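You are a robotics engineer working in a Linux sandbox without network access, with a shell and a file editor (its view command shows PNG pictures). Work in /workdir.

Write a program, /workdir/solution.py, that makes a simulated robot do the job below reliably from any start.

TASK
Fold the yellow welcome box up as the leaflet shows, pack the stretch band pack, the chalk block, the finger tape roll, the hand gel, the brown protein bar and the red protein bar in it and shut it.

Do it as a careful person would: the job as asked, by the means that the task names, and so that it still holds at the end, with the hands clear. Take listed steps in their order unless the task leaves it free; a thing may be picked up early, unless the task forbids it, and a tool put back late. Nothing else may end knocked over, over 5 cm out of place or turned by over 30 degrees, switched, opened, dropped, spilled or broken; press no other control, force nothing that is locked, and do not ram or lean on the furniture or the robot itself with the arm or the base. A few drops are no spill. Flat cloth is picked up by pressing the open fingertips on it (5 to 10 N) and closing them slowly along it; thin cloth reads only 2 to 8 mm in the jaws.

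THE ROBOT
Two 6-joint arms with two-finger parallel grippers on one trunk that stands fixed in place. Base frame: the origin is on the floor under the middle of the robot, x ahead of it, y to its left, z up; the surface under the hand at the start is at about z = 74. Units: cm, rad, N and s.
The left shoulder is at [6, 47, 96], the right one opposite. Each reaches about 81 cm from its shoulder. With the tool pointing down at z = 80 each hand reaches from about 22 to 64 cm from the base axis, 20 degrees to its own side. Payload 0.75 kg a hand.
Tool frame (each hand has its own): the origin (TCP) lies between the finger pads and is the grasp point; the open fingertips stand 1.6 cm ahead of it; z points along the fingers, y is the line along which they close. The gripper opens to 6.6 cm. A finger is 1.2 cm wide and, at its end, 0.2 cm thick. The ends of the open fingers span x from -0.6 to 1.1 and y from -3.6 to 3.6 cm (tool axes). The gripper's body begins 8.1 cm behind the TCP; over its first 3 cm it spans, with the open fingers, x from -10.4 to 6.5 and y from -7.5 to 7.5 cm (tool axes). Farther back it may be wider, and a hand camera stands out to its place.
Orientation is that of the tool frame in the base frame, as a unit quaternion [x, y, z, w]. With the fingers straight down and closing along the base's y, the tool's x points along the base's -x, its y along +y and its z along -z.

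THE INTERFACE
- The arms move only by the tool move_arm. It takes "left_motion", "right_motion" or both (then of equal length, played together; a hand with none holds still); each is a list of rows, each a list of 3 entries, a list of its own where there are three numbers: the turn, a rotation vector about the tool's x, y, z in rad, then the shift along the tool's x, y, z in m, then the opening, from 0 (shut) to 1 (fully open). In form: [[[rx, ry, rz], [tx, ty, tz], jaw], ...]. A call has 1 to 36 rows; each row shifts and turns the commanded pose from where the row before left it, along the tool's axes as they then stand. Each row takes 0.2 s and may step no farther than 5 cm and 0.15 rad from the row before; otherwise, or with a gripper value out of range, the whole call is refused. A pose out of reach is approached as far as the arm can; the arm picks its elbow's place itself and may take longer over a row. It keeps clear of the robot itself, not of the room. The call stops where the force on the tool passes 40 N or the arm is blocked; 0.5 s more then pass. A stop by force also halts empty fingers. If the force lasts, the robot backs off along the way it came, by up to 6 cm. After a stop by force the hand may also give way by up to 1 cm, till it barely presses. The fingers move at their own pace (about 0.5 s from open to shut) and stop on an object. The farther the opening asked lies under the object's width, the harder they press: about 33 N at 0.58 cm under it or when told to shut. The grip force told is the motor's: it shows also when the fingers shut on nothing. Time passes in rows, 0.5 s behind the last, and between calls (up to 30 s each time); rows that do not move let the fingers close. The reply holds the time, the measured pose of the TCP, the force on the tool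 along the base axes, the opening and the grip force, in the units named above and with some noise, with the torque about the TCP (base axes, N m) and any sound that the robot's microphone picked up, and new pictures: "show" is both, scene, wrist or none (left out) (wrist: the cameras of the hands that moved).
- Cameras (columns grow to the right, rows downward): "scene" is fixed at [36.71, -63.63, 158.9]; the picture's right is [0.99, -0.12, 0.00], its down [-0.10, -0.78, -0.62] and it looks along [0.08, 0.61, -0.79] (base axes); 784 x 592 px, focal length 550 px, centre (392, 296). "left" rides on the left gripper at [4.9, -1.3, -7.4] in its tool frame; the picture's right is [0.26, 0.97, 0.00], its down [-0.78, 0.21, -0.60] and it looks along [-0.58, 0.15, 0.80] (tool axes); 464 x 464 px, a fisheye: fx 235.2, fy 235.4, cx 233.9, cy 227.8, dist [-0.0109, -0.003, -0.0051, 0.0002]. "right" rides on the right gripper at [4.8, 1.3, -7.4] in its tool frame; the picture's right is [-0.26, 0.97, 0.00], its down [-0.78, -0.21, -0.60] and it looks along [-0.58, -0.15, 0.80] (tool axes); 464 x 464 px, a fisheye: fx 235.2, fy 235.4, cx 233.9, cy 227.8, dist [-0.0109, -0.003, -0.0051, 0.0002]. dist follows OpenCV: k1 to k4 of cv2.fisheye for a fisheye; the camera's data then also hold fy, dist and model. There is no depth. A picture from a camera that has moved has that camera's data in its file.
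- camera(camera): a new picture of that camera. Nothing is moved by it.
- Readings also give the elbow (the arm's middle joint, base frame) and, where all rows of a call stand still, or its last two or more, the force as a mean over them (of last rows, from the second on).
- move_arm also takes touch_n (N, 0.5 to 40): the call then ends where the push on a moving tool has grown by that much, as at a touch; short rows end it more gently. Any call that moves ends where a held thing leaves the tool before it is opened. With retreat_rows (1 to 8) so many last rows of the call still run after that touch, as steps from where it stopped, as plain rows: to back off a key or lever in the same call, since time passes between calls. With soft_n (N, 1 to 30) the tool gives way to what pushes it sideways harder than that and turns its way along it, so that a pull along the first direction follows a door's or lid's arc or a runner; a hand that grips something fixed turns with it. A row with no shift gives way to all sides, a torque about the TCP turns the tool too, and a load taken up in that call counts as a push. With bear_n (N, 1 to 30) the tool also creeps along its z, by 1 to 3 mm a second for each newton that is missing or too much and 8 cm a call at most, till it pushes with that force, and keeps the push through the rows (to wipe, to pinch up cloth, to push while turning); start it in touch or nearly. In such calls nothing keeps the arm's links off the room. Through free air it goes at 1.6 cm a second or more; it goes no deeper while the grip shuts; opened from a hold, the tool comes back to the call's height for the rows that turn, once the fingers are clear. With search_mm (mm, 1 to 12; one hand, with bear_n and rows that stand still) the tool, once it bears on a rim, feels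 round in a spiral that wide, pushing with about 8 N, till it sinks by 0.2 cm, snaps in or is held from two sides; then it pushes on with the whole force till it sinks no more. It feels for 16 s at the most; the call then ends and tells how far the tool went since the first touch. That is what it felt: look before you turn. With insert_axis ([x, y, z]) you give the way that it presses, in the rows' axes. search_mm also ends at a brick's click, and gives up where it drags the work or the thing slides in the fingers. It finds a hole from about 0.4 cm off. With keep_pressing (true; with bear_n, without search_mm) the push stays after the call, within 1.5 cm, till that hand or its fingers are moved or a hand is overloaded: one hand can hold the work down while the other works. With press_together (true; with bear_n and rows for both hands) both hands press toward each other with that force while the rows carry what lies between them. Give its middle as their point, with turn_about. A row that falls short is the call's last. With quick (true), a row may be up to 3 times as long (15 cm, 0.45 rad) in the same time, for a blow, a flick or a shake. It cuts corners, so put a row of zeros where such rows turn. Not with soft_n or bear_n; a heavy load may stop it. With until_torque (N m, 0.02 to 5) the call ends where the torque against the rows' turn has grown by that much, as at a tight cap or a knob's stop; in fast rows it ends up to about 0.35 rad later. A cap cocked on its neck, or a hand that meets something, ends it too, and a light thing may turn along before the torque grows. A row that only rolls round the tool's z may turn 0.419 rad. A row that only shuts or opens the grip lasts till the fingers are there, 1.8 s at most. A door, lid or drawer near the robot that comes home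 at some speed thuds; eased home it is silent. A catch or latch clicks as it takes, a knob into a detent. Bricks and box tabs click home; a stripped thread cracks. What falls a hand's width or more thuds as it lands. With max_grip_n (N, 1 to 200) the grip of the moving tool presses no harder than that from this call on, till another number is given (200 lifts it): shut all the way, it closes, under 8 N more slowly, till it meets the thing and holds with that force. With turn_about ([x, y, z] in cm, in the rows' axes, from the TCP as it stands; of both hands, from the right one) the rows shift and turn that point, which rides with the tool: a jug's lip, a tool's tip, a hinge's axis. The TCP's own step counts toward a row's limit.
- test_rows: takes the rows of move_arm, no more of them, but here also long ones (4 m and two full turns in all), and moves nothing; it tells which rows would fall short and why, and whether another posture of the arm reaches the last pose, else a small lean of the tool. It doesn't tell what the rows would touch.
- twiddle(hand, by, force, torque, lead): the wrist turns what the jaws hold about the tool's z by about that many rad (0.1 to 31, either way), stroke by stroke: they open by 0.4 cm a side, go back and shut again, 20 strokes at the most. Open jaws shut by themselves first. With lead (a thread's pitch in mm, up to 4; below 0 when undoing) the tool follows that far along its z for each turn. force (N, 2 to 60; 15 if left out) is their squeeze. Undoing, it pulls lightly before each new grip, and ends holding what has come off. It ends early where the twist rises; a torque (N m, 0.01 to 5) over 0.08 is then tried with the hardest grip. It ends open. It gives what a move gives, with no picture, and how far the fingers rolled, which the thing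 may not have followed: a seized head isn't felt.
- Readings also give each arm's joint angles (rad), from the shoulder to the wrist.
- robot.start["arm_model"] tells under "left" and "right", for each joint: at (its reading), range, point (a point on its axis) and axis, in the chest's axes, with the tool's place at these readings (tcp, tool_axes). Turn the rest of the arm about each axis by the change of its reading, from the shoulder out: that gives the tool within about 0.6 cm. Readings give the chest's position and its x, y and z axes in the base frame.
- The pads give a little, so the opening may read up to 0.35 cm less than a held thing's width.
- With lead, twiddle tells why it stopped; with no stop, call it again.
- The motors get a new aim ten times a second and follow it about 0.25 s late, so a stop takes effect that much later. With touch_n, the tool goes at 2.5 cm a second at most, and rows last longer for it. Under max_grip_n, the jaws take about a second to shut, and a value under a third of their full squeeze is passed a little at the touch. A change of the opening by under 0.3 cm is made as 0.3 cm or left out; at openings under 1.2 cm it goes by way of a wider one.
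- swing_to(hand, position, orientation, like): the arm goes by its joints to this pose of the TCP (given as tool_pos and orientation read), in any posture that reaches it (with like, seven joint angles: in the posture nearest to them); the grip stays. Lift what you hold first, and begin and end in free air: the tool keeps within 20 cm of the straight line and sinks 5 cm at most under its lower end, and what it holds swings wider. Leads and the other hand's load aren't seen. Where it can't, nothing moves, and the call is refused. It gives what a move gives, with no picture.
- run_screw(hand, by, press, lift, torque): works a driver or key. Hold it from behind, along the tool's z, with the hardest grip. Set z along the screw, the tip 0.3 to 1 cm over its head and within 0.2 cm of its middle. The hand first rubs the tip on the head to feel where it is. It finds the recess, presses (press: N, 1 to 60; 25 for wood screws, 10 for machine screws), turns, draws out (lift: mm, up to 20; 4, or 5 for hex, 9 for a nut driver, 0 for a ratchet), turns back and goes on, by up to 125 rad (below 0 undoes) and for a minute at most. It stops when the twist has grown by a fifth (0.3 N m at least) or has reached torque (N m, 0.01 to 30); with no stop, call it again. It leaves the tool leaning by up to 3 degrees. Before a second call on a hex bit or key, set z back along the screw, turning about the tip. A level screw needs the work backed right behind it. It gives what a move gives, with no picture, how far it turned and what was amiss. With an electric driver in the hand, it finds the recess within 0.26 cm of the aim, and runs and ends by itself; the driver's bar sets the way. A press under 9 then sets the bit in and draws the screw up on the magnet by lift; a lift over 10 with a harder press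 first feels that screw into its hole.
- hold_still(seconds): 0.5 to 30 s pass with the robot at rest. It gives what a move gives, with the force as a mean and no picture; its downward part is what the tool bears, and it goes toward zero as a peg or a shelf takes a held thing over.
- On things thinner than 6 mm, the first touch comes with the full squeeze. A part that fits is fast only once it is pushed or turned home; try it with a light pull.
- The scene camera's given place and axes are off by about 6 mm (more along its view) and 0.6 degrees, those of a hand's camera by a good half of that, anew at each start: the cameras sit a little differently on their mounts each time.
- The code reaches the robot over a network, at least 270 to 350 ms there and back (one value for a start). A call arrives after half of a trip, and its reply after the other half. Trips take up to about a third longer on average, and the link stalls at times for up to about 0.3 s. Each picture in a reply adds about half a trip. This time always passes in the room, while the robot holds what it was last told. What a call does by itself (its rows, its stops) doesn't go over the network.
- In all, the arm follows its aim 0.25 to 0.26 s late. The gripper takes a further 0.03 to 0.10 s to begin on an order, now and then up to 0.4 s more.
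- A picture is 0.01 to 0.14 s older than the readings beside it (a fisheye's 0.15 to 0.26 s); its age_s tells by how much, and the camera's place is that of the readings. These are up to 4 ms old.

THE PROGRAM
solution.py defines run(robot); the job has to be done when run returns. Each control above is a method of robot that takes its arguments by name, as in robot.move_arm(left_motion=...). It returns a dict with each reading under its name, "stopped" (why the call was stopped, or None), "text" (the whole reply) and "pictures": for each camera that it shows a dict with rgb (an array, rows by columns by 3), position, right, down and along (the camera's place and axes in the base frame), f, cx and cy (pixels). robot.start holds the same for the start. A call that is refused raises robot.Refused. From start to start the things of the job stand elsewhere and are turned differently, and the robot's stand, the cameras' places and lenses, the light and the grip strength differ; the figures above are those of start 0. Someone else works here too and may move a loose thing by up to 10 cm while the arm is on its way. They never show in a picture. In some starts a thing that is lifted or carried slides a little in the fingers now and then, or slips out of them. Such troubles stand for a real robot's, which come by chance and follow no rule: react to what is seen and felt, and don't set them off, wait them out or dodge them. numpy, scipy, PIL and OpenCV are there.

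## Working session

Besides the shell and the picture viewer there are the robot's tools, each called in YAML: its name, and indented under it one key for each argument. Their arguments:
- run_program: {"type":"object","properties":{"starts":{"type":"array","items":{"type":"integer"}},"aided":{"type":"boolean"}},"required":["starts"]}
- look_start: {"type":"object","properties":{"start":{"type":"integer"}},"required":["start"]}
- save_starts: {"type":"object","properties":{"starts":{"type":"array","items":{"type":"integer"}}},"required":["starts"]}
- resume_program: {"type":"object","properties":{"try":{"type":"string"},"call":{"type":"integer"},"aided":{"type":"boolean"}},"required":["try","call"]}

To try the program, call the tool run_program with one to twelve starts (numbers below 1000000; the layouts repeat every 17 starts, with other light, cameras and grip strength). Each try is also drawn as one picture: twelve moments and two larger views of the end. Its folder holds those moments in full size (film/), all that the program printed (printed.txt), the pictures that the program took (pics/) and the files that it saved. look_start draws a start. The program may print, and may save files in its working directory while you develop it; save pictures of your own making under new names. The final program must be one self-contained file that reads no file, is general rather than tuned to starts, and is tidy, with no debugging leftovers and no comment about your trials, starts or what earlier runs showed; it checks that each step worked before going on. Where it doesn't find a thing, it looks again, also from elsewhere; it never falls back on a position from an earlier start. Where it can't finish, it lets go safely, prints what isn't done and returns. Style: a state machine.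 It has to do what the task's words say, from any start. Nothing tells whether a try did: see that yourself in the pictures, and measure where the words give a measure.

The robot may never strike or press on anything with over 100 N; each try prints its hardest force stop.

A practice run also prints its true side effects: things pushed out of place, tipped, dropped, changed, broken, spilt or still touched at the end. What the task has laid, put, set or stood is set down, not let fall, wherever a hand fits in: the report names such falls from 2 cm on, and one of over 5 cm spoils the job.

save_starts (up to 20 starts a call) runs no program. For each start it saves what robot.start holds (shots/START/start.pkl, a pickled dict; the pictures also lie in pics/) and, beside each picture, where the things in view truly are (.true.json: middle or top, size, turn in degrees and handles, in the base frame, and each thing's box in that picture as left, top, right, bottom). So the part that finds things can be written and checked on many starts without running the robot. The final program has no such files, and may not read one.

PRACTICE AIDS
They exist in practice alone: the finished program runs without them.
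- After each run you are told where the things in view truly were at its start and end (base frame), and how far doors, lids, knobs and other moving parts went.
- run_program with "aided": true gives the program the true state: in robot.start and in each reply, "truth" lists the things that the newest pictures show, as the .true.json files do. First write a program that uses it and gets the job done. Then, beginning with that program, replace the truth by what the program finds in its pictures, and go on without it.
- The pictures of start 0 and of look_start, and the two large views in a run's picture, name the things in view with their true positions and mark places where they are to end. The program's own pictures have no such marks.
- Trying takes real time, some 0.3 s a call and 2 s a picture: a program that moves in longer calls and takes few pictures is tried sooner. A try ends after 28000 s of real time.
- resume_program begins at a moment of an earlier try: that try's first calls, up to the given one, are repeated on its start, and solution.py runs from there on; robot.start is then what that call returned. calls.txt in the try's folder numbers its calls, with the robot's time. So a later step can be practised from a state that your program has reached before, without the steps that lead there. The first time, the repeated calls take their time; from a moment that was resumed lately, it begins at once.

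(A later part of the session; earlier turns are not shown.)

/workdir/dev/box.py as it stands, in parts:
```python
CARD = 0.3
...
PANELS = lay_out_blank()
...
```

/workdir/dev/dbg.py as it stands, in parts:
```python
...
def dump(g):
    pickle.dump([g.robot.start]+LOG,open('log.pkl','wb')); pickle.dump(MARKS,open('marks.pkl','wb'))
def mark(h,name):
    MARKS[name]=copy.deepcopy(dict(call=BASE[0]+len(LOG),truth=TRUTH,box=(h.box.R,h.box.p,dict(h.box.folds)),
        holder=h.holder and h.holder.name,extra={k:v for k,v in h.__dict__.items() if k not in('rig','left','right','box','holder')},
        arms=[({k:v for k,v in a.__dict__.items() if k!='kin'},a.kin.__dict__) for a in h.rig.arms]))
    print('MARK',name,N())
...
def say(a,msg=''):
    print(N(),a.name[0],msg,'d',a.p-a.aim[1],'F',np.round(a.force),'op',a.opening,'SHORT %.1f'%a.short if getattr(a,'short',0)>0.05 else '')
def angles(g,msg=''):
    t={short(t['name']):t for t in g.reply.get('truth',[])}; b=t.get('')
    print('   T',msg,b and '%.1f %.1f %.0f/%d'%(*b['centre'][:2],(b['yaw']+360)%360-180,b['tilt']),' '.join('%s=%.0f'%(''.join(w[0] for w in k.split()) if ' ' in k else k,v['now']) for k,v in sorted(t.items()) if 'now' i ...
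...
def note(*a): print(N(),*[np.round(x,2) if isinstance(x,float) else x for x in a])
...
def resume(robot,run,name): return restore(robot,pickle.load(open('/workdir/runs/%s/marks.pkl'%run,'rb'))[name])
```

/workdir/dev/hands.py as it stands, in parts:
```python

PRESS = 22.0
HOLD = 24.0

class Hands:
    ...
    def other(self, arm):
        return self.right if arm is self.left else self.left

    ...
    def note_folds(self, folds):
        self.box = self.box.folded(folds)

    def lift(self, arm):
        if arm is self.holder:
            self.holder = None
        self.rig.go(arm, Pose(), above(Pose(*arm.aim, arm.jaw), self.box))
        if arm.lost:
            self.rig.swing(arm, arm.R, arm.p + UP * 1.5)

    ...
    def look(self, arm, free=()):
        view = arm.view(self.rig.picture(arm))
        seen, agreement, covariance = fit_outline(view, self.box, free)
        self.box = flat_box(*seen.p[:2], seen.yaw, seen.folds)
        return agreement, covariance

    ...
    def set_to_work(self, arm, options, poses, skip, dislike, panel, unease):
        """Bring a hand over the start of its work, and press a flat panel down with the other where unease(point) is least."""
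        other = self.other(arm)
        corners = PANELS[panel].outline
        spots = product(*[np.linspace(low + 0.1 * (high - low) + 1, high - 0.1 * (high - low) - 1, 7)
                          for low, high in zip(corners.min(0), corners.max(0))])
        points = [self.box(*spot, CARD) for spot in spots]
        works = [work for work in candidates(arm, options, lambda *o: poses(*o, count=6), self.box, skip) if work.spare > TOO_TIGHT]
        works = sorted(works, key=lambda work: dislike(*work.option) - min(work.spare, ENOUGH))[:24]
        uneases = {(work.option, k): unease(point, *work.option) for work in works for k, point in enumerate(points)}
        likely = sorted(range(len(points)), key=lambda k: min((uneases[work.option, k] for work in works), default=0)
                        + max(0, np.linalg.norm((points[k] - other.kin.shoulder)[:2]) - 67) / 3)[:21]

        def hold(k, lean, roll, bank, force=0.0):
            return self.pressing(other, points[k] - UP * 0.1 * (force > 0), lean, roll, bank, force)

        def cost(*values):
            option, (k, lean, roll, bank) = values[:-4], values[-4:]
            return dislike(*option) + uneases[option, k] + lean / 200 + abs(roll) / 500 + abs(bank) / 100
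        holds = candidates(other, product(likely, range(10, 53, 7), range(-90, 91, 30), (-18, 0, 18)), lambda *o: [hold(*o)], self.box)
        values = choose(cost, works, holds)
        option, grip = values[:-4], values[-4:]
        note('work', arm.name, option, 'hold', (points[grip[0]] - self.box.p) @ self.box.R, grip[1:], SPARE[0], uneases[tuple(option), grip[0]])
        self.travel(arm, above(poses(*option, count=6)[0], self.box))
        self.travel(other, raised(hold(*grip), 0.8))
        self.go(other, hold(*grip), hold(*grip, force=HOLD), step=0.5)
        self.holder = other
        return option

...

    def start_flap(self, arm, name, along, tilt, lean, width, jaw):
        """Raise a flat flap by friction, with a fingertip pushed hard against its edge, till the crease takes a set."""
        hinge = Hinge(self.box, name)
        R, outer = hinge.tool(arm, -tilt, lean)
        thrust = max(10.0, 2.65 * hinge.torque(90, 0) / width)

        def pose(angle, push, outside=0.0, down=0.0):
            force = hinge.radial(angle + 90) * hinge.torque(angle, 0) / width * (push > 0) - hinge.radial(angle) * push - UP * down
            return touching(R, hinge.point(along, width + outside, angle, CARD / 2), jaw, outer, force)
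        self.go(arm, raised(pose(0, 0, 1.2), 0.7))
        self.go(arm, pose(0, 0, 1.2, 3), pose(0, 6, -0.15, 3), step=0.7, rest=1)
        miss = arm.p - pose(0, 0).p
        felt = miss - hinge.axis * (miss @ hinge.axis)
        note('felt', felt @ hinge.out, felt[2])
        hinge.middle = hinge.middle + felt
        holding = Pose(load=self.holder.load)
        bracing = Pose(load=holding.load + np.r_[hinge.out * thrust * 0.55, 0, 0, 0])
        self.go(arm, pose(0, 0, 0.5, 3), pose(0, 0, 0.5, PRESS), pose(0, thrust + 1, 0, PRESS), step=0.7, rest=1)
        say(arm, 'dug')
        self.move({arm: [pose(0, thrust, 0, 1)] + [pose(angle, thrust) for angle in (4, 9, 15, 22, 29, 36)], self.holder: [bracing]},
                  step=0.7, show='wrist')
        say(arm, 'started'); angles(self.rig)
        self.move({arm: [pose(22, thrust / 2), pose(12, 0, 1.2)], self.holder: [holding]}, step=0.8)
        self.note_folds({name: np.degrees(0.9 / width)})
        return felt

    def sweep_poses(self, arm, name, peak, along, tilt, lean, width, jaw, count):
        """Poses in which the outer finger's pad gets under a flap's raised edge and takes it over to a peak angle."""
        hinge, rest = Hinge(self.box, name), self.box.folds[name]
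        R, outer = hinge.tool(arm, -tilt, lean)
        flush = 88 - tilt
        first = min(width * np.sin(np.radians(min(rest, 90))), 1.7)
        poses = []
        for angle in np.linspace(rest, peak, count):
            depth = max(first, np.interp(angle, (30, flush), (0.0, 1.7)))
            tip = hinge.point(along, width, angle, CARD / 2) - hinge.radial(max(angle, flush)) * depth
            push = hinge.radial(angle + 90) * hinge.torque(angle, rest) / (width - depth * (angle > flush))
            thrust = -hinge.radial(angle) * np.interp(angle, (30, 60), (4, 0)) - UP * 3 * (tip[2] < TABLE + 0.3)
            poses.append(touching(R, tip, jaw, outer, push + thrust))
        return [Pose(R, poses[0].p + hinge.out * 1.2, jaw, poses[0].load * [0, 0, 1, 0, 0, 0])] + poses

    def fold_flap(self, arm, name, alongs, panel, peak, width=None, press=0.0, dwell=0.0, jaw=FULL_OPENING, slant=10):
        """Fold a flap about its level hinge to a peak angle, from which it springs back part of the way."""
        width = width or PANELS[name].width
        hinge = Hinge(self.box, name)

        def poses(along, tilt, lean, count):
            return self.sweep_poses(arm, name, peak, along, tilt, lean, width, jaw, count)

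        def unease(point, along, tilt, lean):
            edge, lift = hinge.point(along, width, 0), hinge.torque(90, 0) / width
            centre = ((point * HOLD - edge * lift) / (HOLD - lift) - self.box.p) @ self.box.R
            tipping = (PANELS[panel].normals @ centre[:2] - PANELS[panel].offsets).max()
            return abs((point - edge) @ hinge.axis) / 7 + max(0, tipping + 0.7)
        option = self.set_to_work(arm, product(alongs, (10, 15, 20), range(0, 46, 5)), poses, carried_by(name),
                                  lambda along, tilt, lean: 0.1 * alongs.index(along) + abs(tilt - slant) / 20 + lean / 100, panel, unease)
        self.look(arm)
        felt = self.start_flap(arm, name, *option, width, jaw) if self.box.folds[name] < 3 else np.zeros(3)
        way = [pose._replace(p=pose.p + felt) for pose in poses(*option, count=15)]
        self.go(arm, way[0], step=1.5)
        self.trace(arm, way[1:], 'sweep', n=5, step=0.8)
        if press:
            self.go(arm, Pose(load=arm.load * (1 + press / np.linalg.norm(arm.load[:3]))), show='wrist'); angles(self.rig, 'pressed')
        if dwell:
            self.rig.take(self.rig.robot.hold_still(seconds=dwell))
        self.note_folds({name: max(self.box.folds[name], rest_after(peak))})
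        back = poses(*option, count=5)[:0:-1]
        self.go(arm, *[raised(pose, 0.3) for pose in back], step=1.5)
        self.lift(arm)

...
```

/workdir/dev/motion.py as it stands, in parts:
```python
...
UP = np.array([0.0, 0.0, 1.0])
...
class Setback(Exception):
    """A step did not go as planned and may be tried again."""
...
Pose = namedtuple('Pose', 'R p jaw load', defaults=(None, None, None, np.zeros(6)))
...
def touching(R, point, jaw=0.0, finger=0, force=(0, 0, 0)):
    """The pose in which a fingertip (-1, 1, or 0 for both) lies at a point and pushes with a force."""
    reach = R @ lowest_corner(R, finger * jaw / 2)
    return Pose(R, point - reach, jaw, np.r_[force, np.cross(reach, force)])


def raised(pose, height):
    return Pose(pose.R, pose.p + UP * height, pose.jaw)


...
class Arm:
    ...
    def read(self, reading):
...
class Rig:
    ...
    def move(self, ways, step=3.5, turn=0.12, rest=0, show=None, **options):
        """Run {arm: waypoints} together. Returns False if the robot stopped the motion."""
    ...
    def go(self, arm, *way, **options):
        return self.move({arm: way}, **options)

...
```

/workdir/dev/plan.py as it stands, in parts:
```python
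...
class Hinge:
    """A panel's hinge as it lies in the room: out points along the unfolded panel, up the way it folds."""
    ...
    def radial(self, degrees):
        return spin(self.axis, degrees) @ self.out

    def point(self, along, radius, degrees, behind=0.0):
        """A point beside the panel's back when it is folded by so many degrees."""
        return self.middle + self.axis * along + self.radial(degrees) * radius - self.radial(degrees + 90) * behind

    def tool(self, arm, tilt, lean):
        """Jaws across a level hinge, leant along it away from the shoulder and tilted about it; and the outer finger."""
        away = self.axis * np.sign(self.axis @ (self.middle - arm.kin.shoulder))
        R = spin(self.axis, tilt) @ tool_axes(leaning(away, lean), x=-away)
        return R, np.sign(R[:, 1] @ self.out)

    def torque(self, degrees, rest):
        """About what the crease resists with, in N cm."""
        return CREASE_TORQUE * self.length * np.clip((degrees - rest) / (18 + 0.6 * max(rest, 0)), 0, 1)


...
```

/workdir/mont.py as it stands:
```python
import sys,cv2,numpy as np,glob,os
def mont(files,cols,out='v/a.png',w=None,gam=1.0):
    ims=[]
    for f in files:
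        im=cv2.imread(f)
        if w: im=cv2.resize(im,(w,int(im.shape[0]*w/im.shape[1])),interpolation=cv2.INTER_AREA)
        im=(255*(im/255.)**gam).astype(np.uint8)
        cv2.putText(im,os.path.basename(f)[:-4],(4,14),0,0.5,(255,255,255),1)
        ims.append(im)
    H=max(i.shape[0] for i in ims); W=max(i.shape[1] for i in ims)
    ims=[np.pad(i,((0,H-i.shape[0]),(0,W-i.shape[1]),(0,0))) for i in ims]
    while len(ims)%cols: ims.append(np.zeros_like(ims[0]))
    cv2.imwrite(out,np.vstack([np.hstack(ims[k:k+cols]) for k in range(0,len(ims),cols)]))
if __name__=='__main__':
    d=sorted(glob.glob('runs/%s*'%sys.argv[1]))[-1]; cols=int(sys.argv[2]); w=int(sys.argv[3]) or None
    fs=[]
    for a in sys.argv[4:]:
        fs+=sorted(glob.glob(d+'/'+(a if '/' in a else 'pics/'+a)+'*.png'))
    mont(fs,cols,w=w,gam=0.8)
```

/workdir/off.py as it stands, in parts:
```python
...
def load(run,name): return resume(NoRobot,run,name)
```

```bash
cd /workdir && cat lg.py && python3 lg.py 039 left 15 25; python3 lg.py 039 right 17 25; ls runs/039_start0/pics
```

```text
import pickle,numpy as np,sys,glob
np.set_printoptions(precision=2,suppress=True,linewidth=200)
log=pickle.load(open(sorted(glob.glob('runs/%s*'%sys.argv[1]))[-1]+'/log.pkl','rb')); n=sys.argv[2]
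for e in log[int(sys.argv[3]):int(sys.argv[4]) or None]:
    print(e['time_s'],'at',e[n+'_tool_pos'],'cmd',e['cmd'][n][1],'F',e[n+'_wrist_force'],'T',e[n+'_torque'],'op',e[n+'_opening'],e[n+'_gripper_force'])
576.8 at [43.52, 9.07, 84.46] cmd [43.8   8.68 86.4 ] F [4.4, -5.0, -1.3] T [-0.04, -0.02, 0.01] op 0.0 26.0
581.1 at [36.44, -13.21, 76.59] cmd [ 37.28 -14.07  78.05] F [-3.4, 7.7, 3.4] T [-0.05, 0.01, 0.0] op 0.0 25.6
583.3 at [36.54, -13.34, 75.9] cmd [ 36.16 -10.93  70.94] F [0.7, -6.4, 23.1] T [0.05, -0.22, 0.09] op 0.0 25.6
584.4 at [36.54, -13.33, 75.9] cmd [ 36.16 -10.93  70.94] F [2.0, -7.0, 24.1] T [0.04, -0.22, 0.16] op 0.0 25.8
586.1 at [36.55, -13.31, 75.9] cmd [ 36.16 -10.93  70.94] F [1.6, -6.1, 24.3] T [0.05, -0.17, 0.1] op 0.0 25.9
588.0 at [36.55, -13.29, 75.9] cmd [ 36.16 -10.93  70.94] F [1.5, -5.9, 24.7] T [0.05, -0.19, 0.11] op 0.0 25.7
590.7 at [36.55, -13.26, 75.88] cmd [ 36.16 -10.93  70.94] F [0.3, -4.8, 24.7] T [0.04, -0.22, 0.1] op 0.0 25.9
593.6 at [35.2, -14.06, 75.93] cmd [ 34.6  -12.49  71.74] F [-1.0, 1.6, 23.8] T [0.01, -0.16, 0.02] op 0.0 25.9
595.9 at [36.47, -13.29, 75.88] cmd [ 36.16 -10.93  70.94] F [-0.3, 0.6, 26.4] T [-0.16, -0.21, -0.05] op 0.0 26.3
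596.9 at [36.48, -13.28, 75.89] cmd [ 36.16 -10.93  70.94] F [-0.3, 0.2, 25.4] T [-0.15, -0.21, -0.06] op 0.0 25.4
583.3 at [41.84, -28.61, 84.75] cmd [ 42.03 -28.43  85.78] F [4.8, 2.2, -2.1] T [-0.03, 0.02, 0.13] op 6.6 0.0
584.4 at [41.83, -28.61, 84.75] cmd [ 42.03 -28.43  85.78] F [4.1, 2.1, -1.9] T [-0.06, 0.01, 0.09] op 6.6 0.0
586.1 at [41.89, -26.86, 77.19] cmd [ 42.36 -26.48  77.52] F [-4.6, -1.4, 2.1] T [-0.06, 0.04, 0.01] op 6.6 0.0
588.0 at [41.7, -25.71, 76.23] cmd [ 41.7  -23.78  76.85] F [-7.4, -13.7, 5.5] T [-0.27, -0.08, -0.01] op 6.6 0.1
590.7 at [41.72, -25.81, 76.13] cmd [ 39.97 -22.78  75.65] F [-1.3, -17.1, 18.0] T [-1.04, -0.11, 0.17] op 6.6 0.6
593.6 at [40.71, -21.89, 79.27] cmd [ 41.28 -21.17  80.79] F [0.7, -1.2, -4.7] T [0.04, -0.04, 0.02] op 6.6 0.0
595.9 at [42.0, -26.88, 77.63] cmd [ 42.05 -26.89  77.79] F [1.3, 0.6, 1.5] T [0.02, 0.03, -0.02] op 6.6 0.0
596.9 at [41.64, -26.95, 76.13] cmd [ 41.83 -26.43  76.41] F [-3.1, -2.2, 4.1] T [-0.19, 0.0, -0.04] op 6.6 0.0
260_left.json
260_left.png
268_right.json
268_right.png
275_right.json
275_right.png
280_right.json
280_right.png
284_left.json
284_left.png
284_right.json
284_right.png
287_right.json
287_right.png
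287_scene.json
287_scene.png
288_right.json
288_right.png
288_scene.json
288_scene.png
289_right.json
289_right.png
289_scene.json
289_scene.png
293_right.json
293_right.png
```

```bash
cd /workdir && head -30 dev/e2.py dev/e3.py dev/e5.py | cut -c1-220; python3 mont.py 039 3 460 280_right 284_right 284_left
```

```text
==> dev/e2.py <==
def run(robot):
    g=Rig(robot); sync(g); L,Rr=g.left,g.right
    park(g,Rr)
    B=drag(g,[42,-5],-18,(-3,12),(0,-22))
    hold(g,L,B(-3,-1,0.3),least=25); B=look(g)
    crease(g,Rr,B(10.65,-1),-B.u,5.5)
    lift(g,L); park(g,L); B=look(g)
    hold(g,Rr,B(3,1,0.3),least=20); B=look(g)
    crease(g,L,B(-10.65,1),B.u,5.5)
    lift(g,Rr); look(g)
    dump(g)

==> dev/e3.py <==
def run(robot):
    g=Rig(robot); rng=np.random.default_rng(int(robot.start['left_tool_pos'][0]*100))
    data=[]
    for h in ('right','left'):
        K=Kin(robot.start['arm_model'][h]); sg=1 if h=='left' else -1
        R=np.diag([-1.,1,-1]); p=g.meas(h)[1]+[1,0,1]
        g.last=robot.swing_to(hand=h,position=list(map(float,p)),orientation=[0,1,0,0],like=g.last[h+'_joint angles']); g.cmd[h]=(R,p); g.say(h)
        q=np.array(g.last[h+'_joint angles'])[Kin.IDX]
        for i in range(12):
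            while True:
                P=np.array([rng.uniform(30,55),rng.uniform(-30,8) if h=='right' else rng.uniform(-8,30),rng.uniform(84,88)])
                a=rng.uniform(0,6.28); d=unit((P-SH[h])*[1,1,0])
                z=unit(tilt([np.cos(a),np.sin(a)],rng.uniform(0,30))+0.3*d)
                R=frx(z,rm(Z*rng.uniform(-1.3,1.3))@-d)
                q1,e=K.ik(R,P,q)
                if e<0.01 and q1[2]>0.3 and q1[4]>0.3 and q1[1]<1.1: break
            q=q1
            g.go(h,[(R,P,1)],still=0,say=False); data.append((h,g.cmd[h],g.last))
            for k in range(3):
                q=q+rng.choice([-1,1],6)*0.04
                R,P,_=K.fk(q)
                g.go(h,[(R,P,1)],step=0.7,turn=0.03,still=2,say=False); data.append((h,g.cmd[h],g.last))
        g.go(h,[(frx(-Z,[-1,0,0]),[35,sg*40,100],1)],say=False)
    pickle.dump((robot.start,data),open('data.pkl','wb'))

==> dev/e5.py <==
def run(robot):
    j=Job(robot); g=j.g; L,R=g.arms
    try:
        j.sync(R); j.sync(L)
        for a,P,lean in ((R,[58,-33,74],10),(R,[35,-45,74],0),(L,[45,15.5,74],25)):
            P=np.array(P,float); d=level(P-a.kin.shoulder); t=np.cross(UP,d); Rr=tool_axes(leaning(d,lean),x=-d)
            g.go(a,at(Rr,P+UP*12,jaw=0),at(Rr,P+UP*1.5))
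            for o in ([0,0,.6],[0,0,0],[0,0,-.4],[0,0,-.8],[0,0,-1.2],[0,.5,-1.2],[0,-.5,-1.2],[0,0,-1.2],[-.5,0,-1.2],[.2,0,-1.2],[-.4,0,-.8],[-.2,0,-.4],[0,0,1.5]):
                if not g.go(a,at(Rr,P+o[0]*d+o[1]*t+o[2]*UP),step=0.4,rest=2): break
            j.lift(a)
    finally: dump(g)
```

View /workdir/v/a.png

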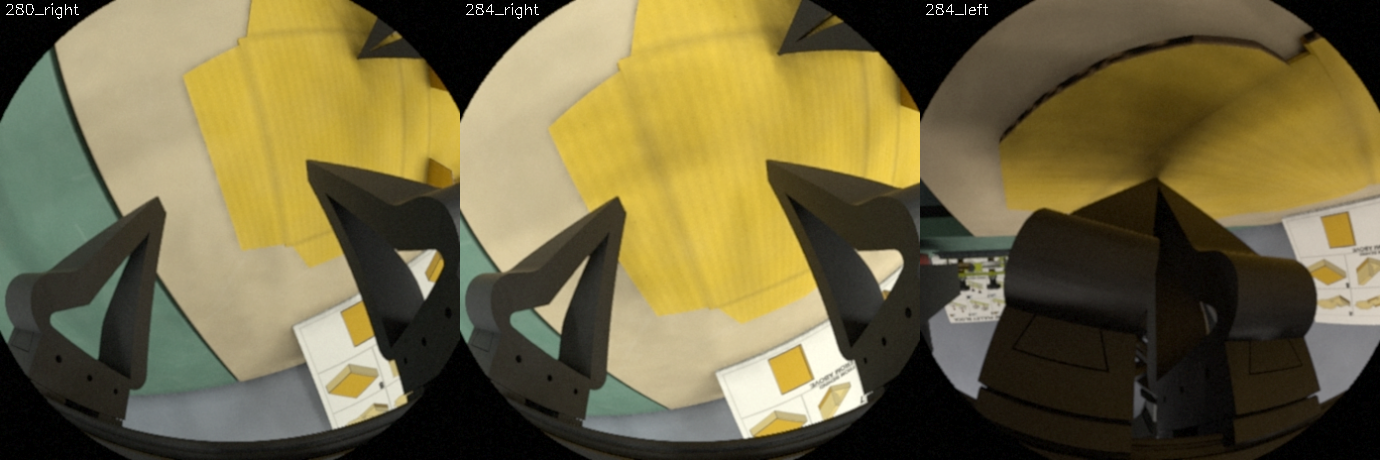

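```bash
cd /workdir && cat > dev/e9.py <<'E'
def try_start(h,arm,name,along,tilt,lean,thrust,dig,jaw=0.0):
    width=PANELS[name].width
    hinge = Hinge(h.box, name)
    R, outer = hinge.tool(arm, tilt, lean)
    def pose(angle, push, outside=0.0, down=0.0):
        force = hinge.radial(angle + 90) * hinge.torque(angle, 0) / width * (push > 0) - hinge.radial(angle) * push - UP * down
        return touching(R, hinge.point(along, width + outside+0.2*(jaw==0), angle, CARD / 2), jaw, outer, force)
    h.go(arm, raised(pose(0, 0, 1.2), 2.0), raised(pose(0, 0, 1.2), 0.7))
    h.go(arm, pose(0, 0, 1.2, 3), pose(0, 5, -0.15, 3), step=0.7, rest=1)
    miss = arm.p - pose(0, 0).p
    felt = miss - hinge.axis * (miss @ hinge.axis)
    note('felt', felt @ hinge.out, felt[2]); hinge.middle = hinge.middle + felt
    if dig: h.go(arm, pose(0, 0, 0.5, 3), pose(0, 0, 0.5, dig), pose(0, thrust + dig*0.3, 0, dig), step=0.7, rest=1); say(arm, 'dug')
    h.go(arm,pose(0, thrust, 0, 1),rest=1,show='wrist'); say(arm,'0'); angles(h.rig)
    for a in ((4,9),(15,22),(29,36)):
        h.go(arm,*[pose(x,thrust) for x in a],step=0.7,show='wrist'); say(arm,a); angles(h.rig)
    h.go(arm,pose(22, thrust / 2), pose(12, 0, 1.2), step=0.8); h.lift(arm); h.look(arm)
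    return h.box.folds[name]>3
def run(robot):
    h=resume(robot,'039_start0','placed'); g=h.rig; L,R=g.arms
    try:
        class Stop(Exception): pass
        def stop(*a): raise Stop
        h.start_flap=stop
        try: h.fold_flap(R,'tuck',[5,3,1],'lid',168,dwell=10)
        except Stop: del h.start_flap
        mark(h,'held')
        for tilt,thrust,dig in ((3,7,0),(3,7,20),(-8,7,20)):
            print('=====',tilt,thrust,dig)
            if try_start(h,R,'tuck',4,tilt,0,thrust,dig): break
        mark(h,'started')
    finally: dump(g)
E
./mk.sh motion.py box.py sight.py plan.py hands.py dbg.py e9.py
```

```text
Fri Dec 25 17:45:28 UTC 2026
```

resume_program:
  try: "039_start0"
  call: 220
  aided: true

```text
start 0: the program ran to its end; ended at 633 s after 33 calls; force stops 0; side effects: wb box lid is still touched; picture: runs/040_start0/film.png
truly, at the start (base frame, cm): yellow welcome box middle [43.5, -4.7, 74.1], turned 175.0 degrees; stretch band pack middle [49.8, 33.3, 75.0], turned 0.0 degrees; yellow welcome box inside top [43.4, -4.9, 74.3], turned 175.0 degrees; chalk block middle [46.4, 23.7, 75.1], turned -64.0 degrees; finger tape roll middle [63.5, 34.5, 75.2], turned -74.0 degrees; hand gel middle [57.1, 26.1, 75.0], turned -20.0 degrees; brown protein bar middle [32.9, 22.7, 74.9], turned -3.0 degrees; red protein bar middle [36.6, 33.2, 74.9], turned -24.0 degrees; yellow welcome box right side middle [30.1, -3.5, 74.1], turned to 0.0 degrees (shut 90.0, open 0.0); yellow welcome box right front ear middle [31.2, 7.7, 74.1], turned to -0.0 degrees (shut 90.0, open 0.0); yellow welcome box right back ear middle [29.1, -14.7, 74.1], turned to 0.0 degrees (shut 90.0, open 0.0); yellow welcome box front wall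 middle [44.6, 6.6, 74.1], turned to -0.0 degrees (shut 90.0, open 0.0); yellow welcome box wall top middle [44.8, 9.7, 74.1], turned to -0.0 degrees (shut 90.0, open 0.0); small yellow plate middle [56.5, 40.5, 78.6], turned 0.0 degrees; medium green plate middle [56.5, 44.9, 79.6], turned 0.0 degrees; yellow welcome box inner wall middle [45.1, 12.7, 74.1], turned to -0.0 degrees (shut 90.0, open 0.0)
truly, at the end (base frame, cm): yellow welcome box middle [42.9, 6.7, 74.2], turned -177.0 degrees; stretch band pack middle [49.8, 33.3, 75.0], turned 0.0 degrees; yellow welcome box inside top [42.9, 6.5, 74.3], turned -177.0 degrees; chalk block middle [46.4, 23.7, 75.1], turned -64.0 degrees; finger tape roll middle [63.5, 34.5, 75.2], turned -74.0 degrees; hand gel middle [57.1, 26.1, 75.0], turned -20.0 degrees; brown protein bar middle [32.9, 22.7, 74.9], turned -3.0 degrees; red protein bar middle [36.6, 33.2, 74.9], turned -24.0 degrees; yellow welcome box right lid wing middle [31.8, -16.6, 74.2], turned to 0.4 degrees (shut 90.0, open 0.0); yellow welcome box lid middle [44.1, -15.6, 74.1], turned to 0.1 degrees (shut 90.0, open 0.0); yellow welcome box right back ear middle [35.6, -2.1, 76.9], turned to 88.2 degrees (shut 90.0, open 0.0); yellow welcome box back wall middle [43.5, -4.7, 74.1], turned to -0.1 degrees (shut 90.0, open 0.0); yellow welcome box lid flap middle [44.7, -26.1, 74.1], turned to 0.1 degrees (shut 90.0, open 0.0); yellow welcome box left back ear middle [51.1, -1.3, 76.9], turned to 87.6 degrees (shut 90.0, open 0.0); yellow welcome box right side middle [32.2, 6.1, 76.9], turned to 89.4 degrees (shut 90.0, open 0.0); yellow welcome box left lid wing middle [56.5, -15.3, 74.2], turned to 0.4 degrees (shut 90.0, open 0.0)
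truly, parts that move: yellow welcome box right side turns from 90 (shut) to 0 (open) degrees: 0 at the start, 0 to 89.5 on the way, 89.4 at the end; yellow welcome box right front ear turns from 90 (shut) to 0 (open) degrees: -0 at the start, -0 to 89.6 on the way, 89.6 at the end; yellow welcome box right back ear turns from 90 (shut) to 0 (open) degrees: 0 at the start, 0 to 88.3 on the way, 88.2 at the end; yellow welcome box front wall turns from 90 (shut) to 0 (open) degrees: -0 at the start, -0 to 89.5 on the way, 89.5 at the end; yellow welcome box wall top turns from 90 (shut) to 0 (open) degrees: -0 at the start, -0 to 91.7 on the way, 91.7 at the end; yellow welcome box inner wall turns from 90 (shut) to 0 (open) degrees: -0 at the start, -0 to 87.5 on the way, 87.5 at the end; yellow welcome box back wall turns from 90 (shut) to 0 (open) degrees: -0.1 at the start, -0.1 to -0 on the way, -0.1 at the end; yellow welcome box left side turns from 90 (shut) to 0 (open) degrees: 89.5 at the start, 89.5 to 89.5 on the way, 89.5 at the end
#220 work right [3, 10, 0] hold [ -7.17 -20.48   0.3 ] [45, 0, 18] 1.43 0.6
   V [43.2   5.95] 1.3 q 1.00 {} sd [0.15 0.03] [0.3]   T  43.4 6.1 2/0 fbe=88 nbe=88 ns=89
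MARK held #224
===== 3 7 0
#226 felt -0.17 -0.03
#227 r 0 d [0.05 0.01 0.  ] F [ -9. -14.   4.] op 0.0 
   T  43.4 6.2 2/0 fbe=88 nbe=88 ns=89
#228 r (4, 9) d [ 0.07  0.02 -0.18] F [ -2. -10.  -6.] op 0.0 
   T  43.3 6.2 2/0 fbe=88 nbe=88 ns=89 tuck=7
#229 r (15, 22) d [-0.17  2.31  0.34] F [-1. -1. -4.] op 0.0 
   T  43.3 6.3 2/0 fbe=88 nbe=88 ns=89
#230 r (29, 36) d [-0.25  2.05  0.22] F [-1. -1. -4.] op 0.0 
   T  43.3 6.3 2/0 fbe=88 nbe=88 ns=89
   V [42.98  6.23] 1.9 q 0.85 {} sd [0.23 0.05] [0.4]   T  43.3 6.3 2/0 fbe=88 nbe=88 ns=89
===== 3 7 20
#235 felt -0.14 0.05
#236 r dug d [ 0.07 -0.1  -0.12] F [ -3. -18.  20.] op 0.0 
#237 r 0 d [ 0.12 -0.05 -0.03] F [ -7. -12.   2.] op 0.0 
   T  43.2 6.4 2/0 fbe=88 nbe=88 ns=89 tuck=1
#238 r (4, 9) d [ 0.23  0.09 -0.15] F [-1. -9. -6.] op 0.0 
   T  43.1 6.4 2/0 fbe=88 nbe=88 ns=89 tuck=9
#239 r (15, 22) d [-0.2   2.35  0.41] F [-1. -1. -3.] op 0.0 
   T  43.1 6.5 3/0 fbe=88 nbe=88 ns=89
#240 r (29, 36) d [-0.27  2.1   0.26] F [-1. -1. -3.] op 0.0 
   T  43.1 6.5 3/0 fbe=88 nbe=88 ns=89
   V [42.78  6.44] 2.5 q 0.79 {} sd [0.24 0.05] [0.4]   T  43.1 6.5 3/0 fbe=88 nbe=88 ns=89
===== -8 7 20
#245 felt -0.1 -0.01
#246 r dug d [ 0.09  0.03 -0.06] F [  1. -15.  16.] op 0.0 
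#247 r 0 d [0.07 0.01 0.01] F [ -6. -12.   2.] op 0.0 
   T  43.1 6.5 3/0 fbe=88 nbe=88 ns=89
#248 r (4, 9) d [ 0.21  0.13 -0.11] F [ 1. -8. -6.] op 0.0 
   T  42.9 6.7 3/0 fbe=88 nbe=88 ns=89 tuck=8
#249 r (15, 22) d [-0.34  2.17  0.38] F [-1. -1. -4.] op 0.0 
   T  42.9 6.7 3/0 fbe=88 nbe=88 ns=89
#250 r (29, 36) d [-0.37  2.06  0.27] F [-0. -2. -4.] op 0.0 
   T  42.9 6.7 3/0 fbe=88 nbe=88 ns=89
   V [42.65  6.53] 3.1 q 0.80 {} sd [0.15 0.05] [0.3]   T  42.9 6.7 3/0 fbe=88 nbe=88 ns=89
MARK started #253
```

```bash
cd /workdir && cat > dev/e9.py <<'E'
def try_start(h,arm,name,along,tilt,lean,thrust,dig,jaw=6.6,brace=0.4):
    width=PANELS[name].width
    hinge = Hinge(h.box, name); H=h.holder
    R, outer = hinge.tool(arm, tilt, lean)
    def pose(angle, push, outside=0.0, down=0.0):
        force = hinge.radial(angle + 90) * hinge.torque(angle, 0) / width * (push > 0) - hinge.radial(angle) * push - UP * down
        return touching(R, hinge.point(along, width + outside+0.2*(jaw==0), angle, CARD / 2), jaw, outer, force)
    h.go(arm, raised(pose(0, 0, 1.2), 2.0), raised(pose(0, 0, 1.2), 0.7))
    h.go(arm, pose(0, 0, 1.2, 3), pose(0, 5, -0.15, 3), step=0.7, rest=1)
    miss = arm.p - pose(0, 0).p
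    felt = miss - hinge.axis * (miss @ hinge.axis)
    note('felt', felt @ hinge.out, felt[2]); hinge.middle = hinge.middle + felt
    holding = Pose(load=H.load); bracing = Pose(load=holding.load + np.r_[hinge.out * thrust * brace, 0, 0, 0])
    h.move({arm:[pose(0, 0, 0.5, 3), pose(0, 0, 0.5, dig), pose(0, thrust, 0, dig)],H:[holding]*3+[bracing]}, step=0.7, show='wrist'); say(arm, 'dug'); say(H); angles(h.rig)
    h.go(arm,*[pose(x,thrust) for x in (4,14,25,36)],step=1.2,show='wrist'); say(arm,'up'); say(H); angles(h.rig)
    h.move({arm:[pose(22, thrust / 2), pose(12, 0, 1.2)],H:[holding]}, step=0.8); h.lift(arm); h.look(arm)
    return h.box.folds[name]>3
def run(robot):
    h=resume(robot,'040_start0','held'); g=h.rig; L,R=g.arms
    try:
        g.go(L,Pose(load=L.load*34/24),rest=1); say(L)
        for tilt,thrust,dig in ((-10,10,15),(-10,13,15),(-10,16,15)):
            print('=====',tilt,thrust,dig)
            if try_start(h,R,'tuck',5,tilt,0,thrust,dig): break
        mark(h,'started')
    finally: dump(g)
E
./mk.sh motion.py box.py sight.py plan.py hands.py dbg.py e9.py
```

```text
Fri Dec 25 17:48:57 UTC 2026
```

resume_program:
  try: "040_start0"
  call: 224
  aided: true

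```text
start 0: the program ran to its end; ended at 599 s after 8 calls; force stops 0; side effects: wb box lid is still touched; picture: runs/041_start0/film.png
truly, at the start (base frame, cm): yellow welcome box middle [43.5, -4.7, 74.1], turned 175.0 degrees; stretch band pack middle [49.8, 33.3, 75.0], turned 0.0 degrees; yellow welcome box inside top [43.4, -4.9, 74.3], turned 175.0 degrees; chalk block middle [46.4, 23.7, 75.1], turned -64.0 degrees; finger tape roll middle [63.5, 34.5, 75.2], turned -74.0 degrees; hand gel middle [57.1, 26.1, 75.0], turned -20.0 degrees; brown protein bar middle [32.9, 22.7, 74.9], turned -3.0 degrees; red protein bar middle [36.6, 33.2, 74.9], turned -24.0 degrees; yellow welcome box right side middle [30.1, -3.5, 74.1], turned to 0.0 degrees (shut 90.0, open 0.0); yellow welcome box right front ear middle [31.2, 7.7, 74.1], turned to -0.0 degrees (shut 90.0, open 0.0); yellow welcome box right back ear middle [29.1, -14.7, 74.1], turned to 0.0 degrees (shut 90.0, open 0.0); yellow welcome box front wall middle [44.6, 6.6, 74.1], turned to -0.0 degrees (shut 90.0, open 0.0); yellow welcome box wall top middle [44.8, 9.7, 74.1], turned to -0.0 degrees (shut 90.0, open 0.0); small yellow plate middle [56.5, 40.5, 78.6], turned 0.0 degrees; medium green plate middle [56.5, 44.9, 79.6], turned 0.0 degrees; yellow welcome box inner wall middle [45.1, 12.7, 74.1], turned to -0.0 degrees (shut 90.0, open 0.0)
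truly, at the end (base frame, cm): yellow welcome box middle [43.3, 6.1, 74.2], turned -178.0 degrees; stretch band pack middle [49.8, 33.3, 75.0], turned 0.0 degrees; yellow welcome box inside top [43.3, 6.0, 74.3], turned -178.0 degrees; chalk block middle [46.4, 23.7, 75.1], turned -64.0 degrees; finger tape roll middle [63.5, 34.5, 75.2], turned -74.0 degrees; hand gel middle [57.1, 26.1, 75.0], turned -20.0 degrees; brown protein bar middle [32.9, 22.7, 74.9], turned -3.0 degrees; red protein bar middle [36.6, 33.2, 74.9], turned -24.0 degrees; yellow welcome box right lid wing middle [31.7, -16.9, 74.2], turned to 0.7 degrees (shut 90.0, open 0.0); yellow welcome box lid middle [44.0, -16.2, 74.1], turned to 0.1 degrees (shut 90.0, open 0.0); yellow welcome box lid flap middle [44.3, -26.5, 74.8], turned to 16.6 degrees (shut 90.0, open 0.0); yellow welcome box right back ear middle [35.9, -2.5, 76.9], turned to 88.2 degrees (shut 90.0, open 0.0); yellow welcome box back wall middle [43.7, -5.3, 74.1], turned to -0.1 degrees (shut 90.0, open 0.0); yellow welcome box left back ear middle [51.3, -2.1, 76.9], turned to 87.6 degrees (shut 90.0, open 0.0); yellow welcome box right side middle [32.7, 5.8, 76.9], turned to 89.4 degrees (shut 90.0, open 0.0); yellow welcome box left lid wing middle [56.4, -16.1, 74.2], turned to 0.3 degrees (shut 90.0, open 0.0)
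truly, parts that move: yellow welcome box right side turns from 90 (shut) to 0 (open) degrees: 0 at the start, 0 to 89.4 on the way, 89.4 at the end; yellow welcome box right front ear turns from 90 (shut) to 0 (open) degrees: -0 at the start, -0 to 89.6 on the way, 89.6 at the end; yellow welcome box right back ear turns from 90 (shut) to 0 (open) degrees: 0 at the start, 0 to 88.3 on the way, 88.2 at the end; yellow welcome box front wall turns from 90 (shut) to 0 (open) degrees: -0 at the start, -0 to 89.5 on the way, 89.5 at the end; yellow welcome box wall top turns from 90 (shut) to 0 (open) degrees: -0 at the start, -0 to 91.7 on the way, 91.7 at the end; yellow welcome box inner wall turns from 90 (shut) to 0 (open) degrees: -0 at the start, -0 to 87.5 on the way, 87.5 at the end; yellow welcome box left back ear turns from 90 (shut) to 0 (open) degrees: 87.6 at the start, 87.6 to 87.6 on the way, 87.6 at the end; yellow welcome box left side turns from 90 (shut) to 0 (open) degrees: 89.5 at the start, 89.5 to 89.5 on the way, 89.5 at the end
#225 l  d [-0.15  0.38  0.13] F [  4. -15.  30.] op 0.0 
===== -10 10 15
#227 felt -0.12 0.06
#228 r dug d [ 0.06 -0.03 -0.11] F [ -4. -13.  13.] op 6.6 
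#228 l  d [-0.15  0.44  0.11] F [-0.  2. 36.] op 0.0 
   T  43.4 6.1 2/0 fbe=88 fs=90 nbe=88 ns=89
#229 r up d [0.03 0.2  0.2 ] F [ -3. -12.  -1.] op 6.6 
#229 l  d [-0.15  0.45  0.12] F [ 1.  1. 35.] op 0.0 
   T  43.4 6.1 2/0 fbe=88 fs=90 nbe=88 ns=89 tuck=40
   V [43.03  6.1 ] 1.8 q 0.95 {} sd [0.16 0.04] [0.3]   T  43.3 6.1 2/0 fbe=88 fs=90 nbe=88 ns=89 tuck=17
MARK started #232
```

```bash
cd /workdir && python3 - <<'E'
s=open('dev/hands.py').read()
old=s[s.index("    def start_flap("):s.index("    def sweep_poses(")]
new='''    def start_flap(self, arm, name, along, tilt, lean, width, jaw, thrust):
        """Raise a flat flap by friction, with a fingertip pushed hard against its edge, till the crease takes a set.

        Gives how far from its expected place the edge was felt, or None if the finger slipped off."""
        hinge, holder = Hinge(self.box, name), self.holder
        R, outer = hinge.tool(arm, -tilt, lean)

        def pose(angle, push, outside=0.0, down=0.0):
            force = hinge.radial(angle + 90) * hinge.torque(angle, 0) / width * (push > 0) - hinge.radial(angle) * push - UP * down
            return touching(R, hinge.point(along, width + outside, angle, CARD / 2), jaw, outer, force)
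        self.go(arm, raised(pose(0, 0, 1.2), 0.7))
        self.go(arm, pose(0, 0, 1.2, 3), pose(0, 5, -0.15, 3), step=0.7, rest=1)
        miss = arm.p - pose(0, 0).p
        felt = miss - hinge.axis * (miss @ hinge.axis)
        note('felt', felt @ hinge.out, felt[2])
        hinge.middle = hinge.middle + felt
        holding = Pose(load=holder.load)
        bracing = Pose(load=holding.load + np.r_[hinge.out * thrust * 0.4, 0, 0, 0])
        self.move({arm: [pose(0, 0, 0.5, 3), pose(0, 0, 0.5, DIG), pose(0, thrust, 0, DIG)], holder: [holding] * 3 + [bracing]}, step=0.7)
        say(arm, 'dug'); say(holder)
        self.go(arm, *[pose(angle, thrust) for angle in (4, 14, 25, 36)], step=1.2, show='wrist')
        say(arm, 'started'); angles(self.rig)
        slipped = (arm.aim[1] - arm.p) @ hinge.radial(36) > 1.1
        self.move({arm: [pose(22, thrust / 2), pose(12, 0, 1.2)], holder: [holding]}, step=0.8)
        if slipped:
            return None
        self.note_folds({name: np.degrees(0.9 / width)})
        return felt

'''
s=s.replace(old,new)
s=s.replace("PRESS = 22.0\nHOLD = 24.0","DIG = 15.0\nHOLD = 31.0")
s=s.replace('''        self.go(other, hold(*grip), hold(*grip, force=HOLD), step=0.5)
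''','''        self.go(other, hold(*grip), hold(*grip, force=HOLD - 7), step=0.5, rest=1)
        self.go(other, hold(*grip, force=HOLD - 7 + np.clip(HOLD + 2 - np.linalg.norm(other.force), 0, 11)))
''')
s=s.replace('''        self.look(arm)
        felt = self.start_flap(arm, name, *option, width, jaw) if self.box.folds[name] < 3 else np.zeros(3)
''','''        for thrust in (10.0, 13.0, 16.0):
            self.look(arm)
            felt = self.start_flap(arm, name, *option, width, jaw, thrust) if self.box.folds[name] < 3 else np.zeros(3)
            if felt is not None:
                break
            self.lift(arm)
        else:
            raise Setback(f'the finger slips off the {name}')
''')
open('dev/hands.py','w').write(s)
E
cat > dev/e9.py <<'E'
def run(robot):
    h=resume(robot,'041_start0','started'); g=h.rig; L,R=g.arms
    try:
        h.fold_flap(R,'tuck',[5,3,1],'lid',168,dwell=10); h.look(R); mark(h,'tuck')
        h.fold_flap(R,'far wing',[-1.5,0],'lid',160,dwell=10); h.look(R); mark(h,'far wing')
        h.fold_flap(R,'near wing',[1.5,0],'lid',160,dwell=10); h.look(R); mark(h,'near wing')
    finally: dump(g)
E
./mk.sh motion.py box.py sight.py plan.py hands.py dbg.py e9.py
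```

```text
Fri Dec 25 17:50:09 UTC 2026
```

resume_program:
  try: "041_start0"
  call: 232
  aided: true

```text
start 0: the program crashed; ended at 654 s after 19 calls; force stops 1, the hardest at 40 N; side effects: none; picture: runs/042_start0/film.png
truly, at the start (base frame, cm): yellow welcome box middle [43.5, -4.7, 74.1], turned 175.0 degrees; stretch band pack middle [49.8, 33.3, 75.0], turned 0.0 degrees; yellow welcome box inside top [43.4, -4.9, 74.3], turned 175.0 degrees; chalk block middle [46.4, 23.7, 75.1], turned -64.0 degrees; finger tape roll middle [63.5, 34.5, 75.2], turned -74.0 degrees; hand gel middle [57.1, 26.1, 75.0], turned -20.0 degrees; brown protein bar middle [32.9, 22.7, 74.9], turned -3.0 degrees; red protein bar middle [36.6, 33.2, 74.9], turned -24.0 degrees; yellow welcome box right side middle [30.1, -3.5, 74.1], turned to 0.0 degrees (shut 90.0, open 0.0); yellow welcome box right front ear middle [31.2, 7.7, 74.1], turned to -0.0 degrees (shut 90.0, open 0.0); yellow welcome box right back ear middle [29.1, -14.7, 74.1], turned to 0.0 degrees (shut 90.0, open 0.0); yellow welcome box front wall middle [44.6, 6.6, 74.1], turned to -0.0 degrees (shut 90.0, open 0.0); yellow welcome box wall top middle [44.8, 9.7, 74.1], turned to -0.0 degrees (shut 90.0, open 0.0); small yellow plate middle [56.5, 40.5, 78.6], turned 0.0 degrees; medium green plate middle [56.5, 44.9, 79.6], turned 0.0 degrees; yellow welcome box inner wall middle [45.1, 12.7, 74.1], turned to -0.0 degrees (shut 90.0, open 0.0)
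truly, at the end (base frame, cm): yellow welcome box middle [43.3, 6.1, 74.2], turned -178.0 degrees; stretch band pack middle [49.8, 33.3, 75.0], turned 0.0 degrees; yellow welcome box inside top [43.3, 6.0, 74.3], turned -178.0 degrees; chalk block middle [46.4, 23.7, 75.1], turned -64.0 degrees; finger tape roll middle [63.5, 34.5, 75.2], turned -74.0 degrees; hand gel middle [57.1, 26.1, 75.0], turned -20.0 degrees; brown protein bar middle [32.9, 22.7, 74.9], turned -3.0 degrees; red protein bar middle [36.6, 33.2, 74.9], turned -24.0 degrees; yellow welcome box lid middle [44.0, -16.2, 74.1], turned to 0.0 degrees (shut 90.0, open 0.0); yellow welcome box right lid wing middle [31.7, -16.9, 74.2], turned to 0.7 degrees (shut 90.0, open 0.0); yellow welcome box lid flap middle [44.3, -23.9, 76.4], turned to 100.2 degrees (shut 90.0, open 0.0); yellow welcome box back wall middle [43.7, -5.3, 74.2], turned to -0.1 degrees (shut 90.0, open 0.0); yellow welcome box left lid wing middle [56.4, -16.1, 74.2], turned to 0.3 degrees (shut 90.0, open 0.0); yellow welcome box right back ear middle [35.9, -2.5, 76.9], turned to 88.2 degrees (shut 90.0, open 0.0); yellow welcome box left back ear middle [51.3, -2.1, 76.9], turned to 87.6 degrees (shut 90.0, open 0.0); yellow welcome box right side middle [32.7, 5.8, 76.9], turned to 89.4 degrees (shut 90.0, open 0.0)
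truly, parts that move: yellow welcome box right side turns from 90 (shut) to 0 (open) degrees: 0 at the start, 0 to 89.4 on the way, 89.4 at the end; yellow welcome box right front ear turns from 90 (shut) to 0 (open) degrees: -0 at the start, -0 to 89.6 on the way, 89.6 at the end; yellow welcome box right back ear turns from 90 (shut) to 0 (open) degrees: 0 at the start, 0 to 88.3 on the way, 88.2 at the end; yellow welcome box front wall turns from 90 (shut) to 0 (open) degrees: -0 at the start, -0 to 89.5 on the way, 89.5 at the end; yellow welcome box wall top turns from 90 (shut) to 0 (open) degrees: -0 at the start, -0 to 91.7 on the way, 91.7 at the end; yellow welcome box inner wall turns from 90 (shut) to 0 (open) degrees: -0 at the start, -0 to 87.5 on the way, 87.5 at the end; yellow welcome box left back ear turns from 90 (shut) to 0 (open) degrees: 87.6 at the start, 87.6 to 87.6 on the way, 87.6 at the end; yellow welcome box left side turns from 90 (shut) to 0 (open) degrees: 89.5 at the start, 89.5 to 89.5 on the way, 89.5 at the end
#232 work right [3, 10, 0] hold [ -7.17 -20.48   0.3 ] [45, 0, 18] 1.49 0.6
   V [43.21  5.94] 1.4 q 1.00 {} sd [0.18 0.03] [0.3]   T  43.3 6.1 2/0 fbe=88 nbe=88 ns=89 tuck=17
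#240 r sweep d [-0.14  0.17 -0.01] F [-3. -5. -5.] op 6.6 
   T  43.3 6.1 2/0 fbe=88 nbe=88 ns=89 tuck=59
#241 r sweep d [-0.1   0.56  0.21] F [-4. -8.  2.] op 6.6 
   T  43.3 6.1 2/0 fbe=88 nbe=88 ns=89 tuck=118
#242 r sweep d [-0.13  0.48  0.18] F [-3. -2.  5.] op 6.58 
   T  43.3 6.1 2/0 fbe=88 nbe=88 ns=89 tuck=165
   V [43.18  6.13] 1.5 q 1.00 {} sd [0.14 0.04] [0.3]   T  43.3 6.2 2/0 fbe=88 nbe=88 ns=89 tuck=100
MARK tuck #246
#246 work right [0, 10, 35] hold [ -4.78 -22.32   0.3 ] [45, 0, 0] 0.67 0.0
#251 STOP stopped in row 2 (left hand): the force on the tool passed its limit at 40 N (the readings are from after the stop); the
Traceback (most recent call last):
  File "solution.py", line 1132, in run
    h.fold_flap(R,'far wing',[-1.5,0],'lid',160,dwell=10); h.look(R); mark(h,'far wing')
    ~~~~~~~~~~~^^^^^^^^^^^^^^^^^^^^^^^^^^^^^^^^^^^^^^^^^^
  File "solution.py", line 960, in fold_flap
    option = self.set_to_work(arm, product(alongs, (10, 15, 20), range(0, 46, 5)), poses, carried_by(name),
  File "solution.py", line 893, in set_to_work
    self.go(other, hold(*grip, force=HOLD - 7 + np.clip(HOLD + 2 - np.linalg.norm(other.force), 0, 11)))
    ~~~~~~~^^^^^^^^^^^^^^^^^^^^^^^^^^^^^^^^^^^^^^^^^^^^^^^^^^^^^^^^^^^^^^^^^^^^^^^^^^^^^^^^^^^^^^^^^^^^^
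  File "solution.py", line 771, in go
    self.move({arm: way}, **options)
    ~~~~~~~~~^^^^^^^^^^^^^^^^^^^^^^^
  File "solution.py", line 768, in move
    raise Setback('an arm was stopped')
<run_path>.Setback: an arm was stopped
```

```bash
cd /workdir && python3 lg.py 042 left 1 7; echo; python3 lg.py 042 left 15 0; python3 - <<'E'
import pickle
log=pickle.load(open('/workdir/runs/042_start0/log.pkl','rb'))
print(log[-1]['text']); print(log[-2].keys())
E
```

```text
602.9 at [36.55, -13.15, 75.89] cmd [35.61 -9.41 68.47] F [-0.3, -1.0, 34.2] T [-0.19, -0.27, -0.11] op 0.0 25.9
605.8 at [29.87, -6.72, 84.99] cmd [29.77 -7.1  87.  ] F [2.6, -6.9, -4.2] T [-0.02, 0.02, -0.09] op 0.0 26.2
608.3 at [36.7, -13.38, 76.87] cmd [ 37.35 -14.14  78.05] F [-3.8, 9.0, 4.5] T [-0.09, 0.04, -0.01] op 0.0 25.8
610.7 at [36.77, -13.39, 75.9] cmd [ 36.23 -10.98  70.92] F [0.8, -4.2, 25.6] T [-0.03, -0.18, -0.03] op 0.0 26.0
612.0 at [36.77, -13.32, 75.89] cmd [35.84 -9.92 69.16] F [1.7, -4.9, 32.4] T [-0.11, -0.32, 0.0] op 0.0 25.3
613.1 at [36.77, -13.31, 75.89] cmd [35.84 -9.92 69.16] F [0.7, -6.5, 31.1] T [-0.12, -0.31, -0.01] op 0.0 25.4

644.1 at [36.74, -13.23, 75.91] cmd [35.84 -9.92 69.16] F [0.4, -3.6, 31.3] T [-0.07, -0.23, 0.05] op 0.0 25.5
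647.0 at [29.92, -6.67, 84.81] cmd [29.84 -7.17 87.  ] F [2.8, -7.6, -3.3] T [0.0, 0.03, -0.06] op 0.0 25.7
649.9 at [39.31, -14.6, 76.62] cmd [ 40.16 -15.7   78.31] F [-5.2, 9.3, 3.0] T [-0.03, 0.0, 0.07] op 0.0 25.5
652.4 at [39.46, -14.86, 75.98] cmd [ 38.26 -12.29  70.1 ] F [1.6, -4.9, 21.9] T [-0.45, -0.28, -0.03] op 0.0 25.9
654.0 at [39.46, -14.82, 76.05] cmd [ 37.27 -10.53  67.11] F [-2.7, 4.8, 0.9] T [-0.07, -0.02, 0.05] op 0.01 0.2
time_s: 654.0
left_tool_pos: [39.46, -14.82, 76.05]
left_orientation: [0.459, 0.808, -0.202, 0.31]
left_wrist_force: [-2.7, 4.8, 0.9]
left_torque: [-0.07, -0.02, 0.05]
left_opening: 0.01
left_gripper_force: 0.2
left_joint angles: [1.07, 1.121, 0.0, 0.904, 0.049, 0.361, -0.003]
left_elbow: [20.21, 20.99, 103.7]
right_tool_pos: [58.99, -21.72, 84.91]
right_orientation: [-0.648, 0.699, 0.267, 0.145]
right_wrist_force: [-3.2, -0.7, 1.3]
right_torque: [-0.03, -0.08, -0.03]
right_opening: 6.6
right_gripper_force: 0.0
right_joint angles: [0.248, 0.984, 0.0, 0.801, 0.627, 1.398, -1.372]
right_elbow: [33.4, -40.09, 107.59]
left joints allow a turn about the tool's z of: [2.967, -2.967]
chest position: [-0.01, -0.0, 95.99]
chest axes: [[1.0, 0.0, 0.0], [0.0, 1.0, 0.0], [0.0, 0.0, 1.0]]
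stops so far: 1, the hardest at 40 N
stopped in row 2 (left hand): the force on the tool passed its limit at 40 N (the readings are from after the stop); the commanded pose is now the measured one
dict_keys(['stopped', 'text', 'time_s', 'left_tool_pos', 'left_orientation', 'left_wrist_force', 'left_torque', 'left_opening', 'left_gripper_force', 'left_joint angles', 'left_elbow', 'right_tool_pos', 'right_orientation', 'right_wrist_force', 'right_torque', 'right_opening', 'right_gripper_force', 'right_joint angles', 'right_elbow', "left joints allow a turn about the tool's z of", 'chest position', 'chest axes', 'truth', 'pictures', 'aim', 'cmd', 'cal'])
```

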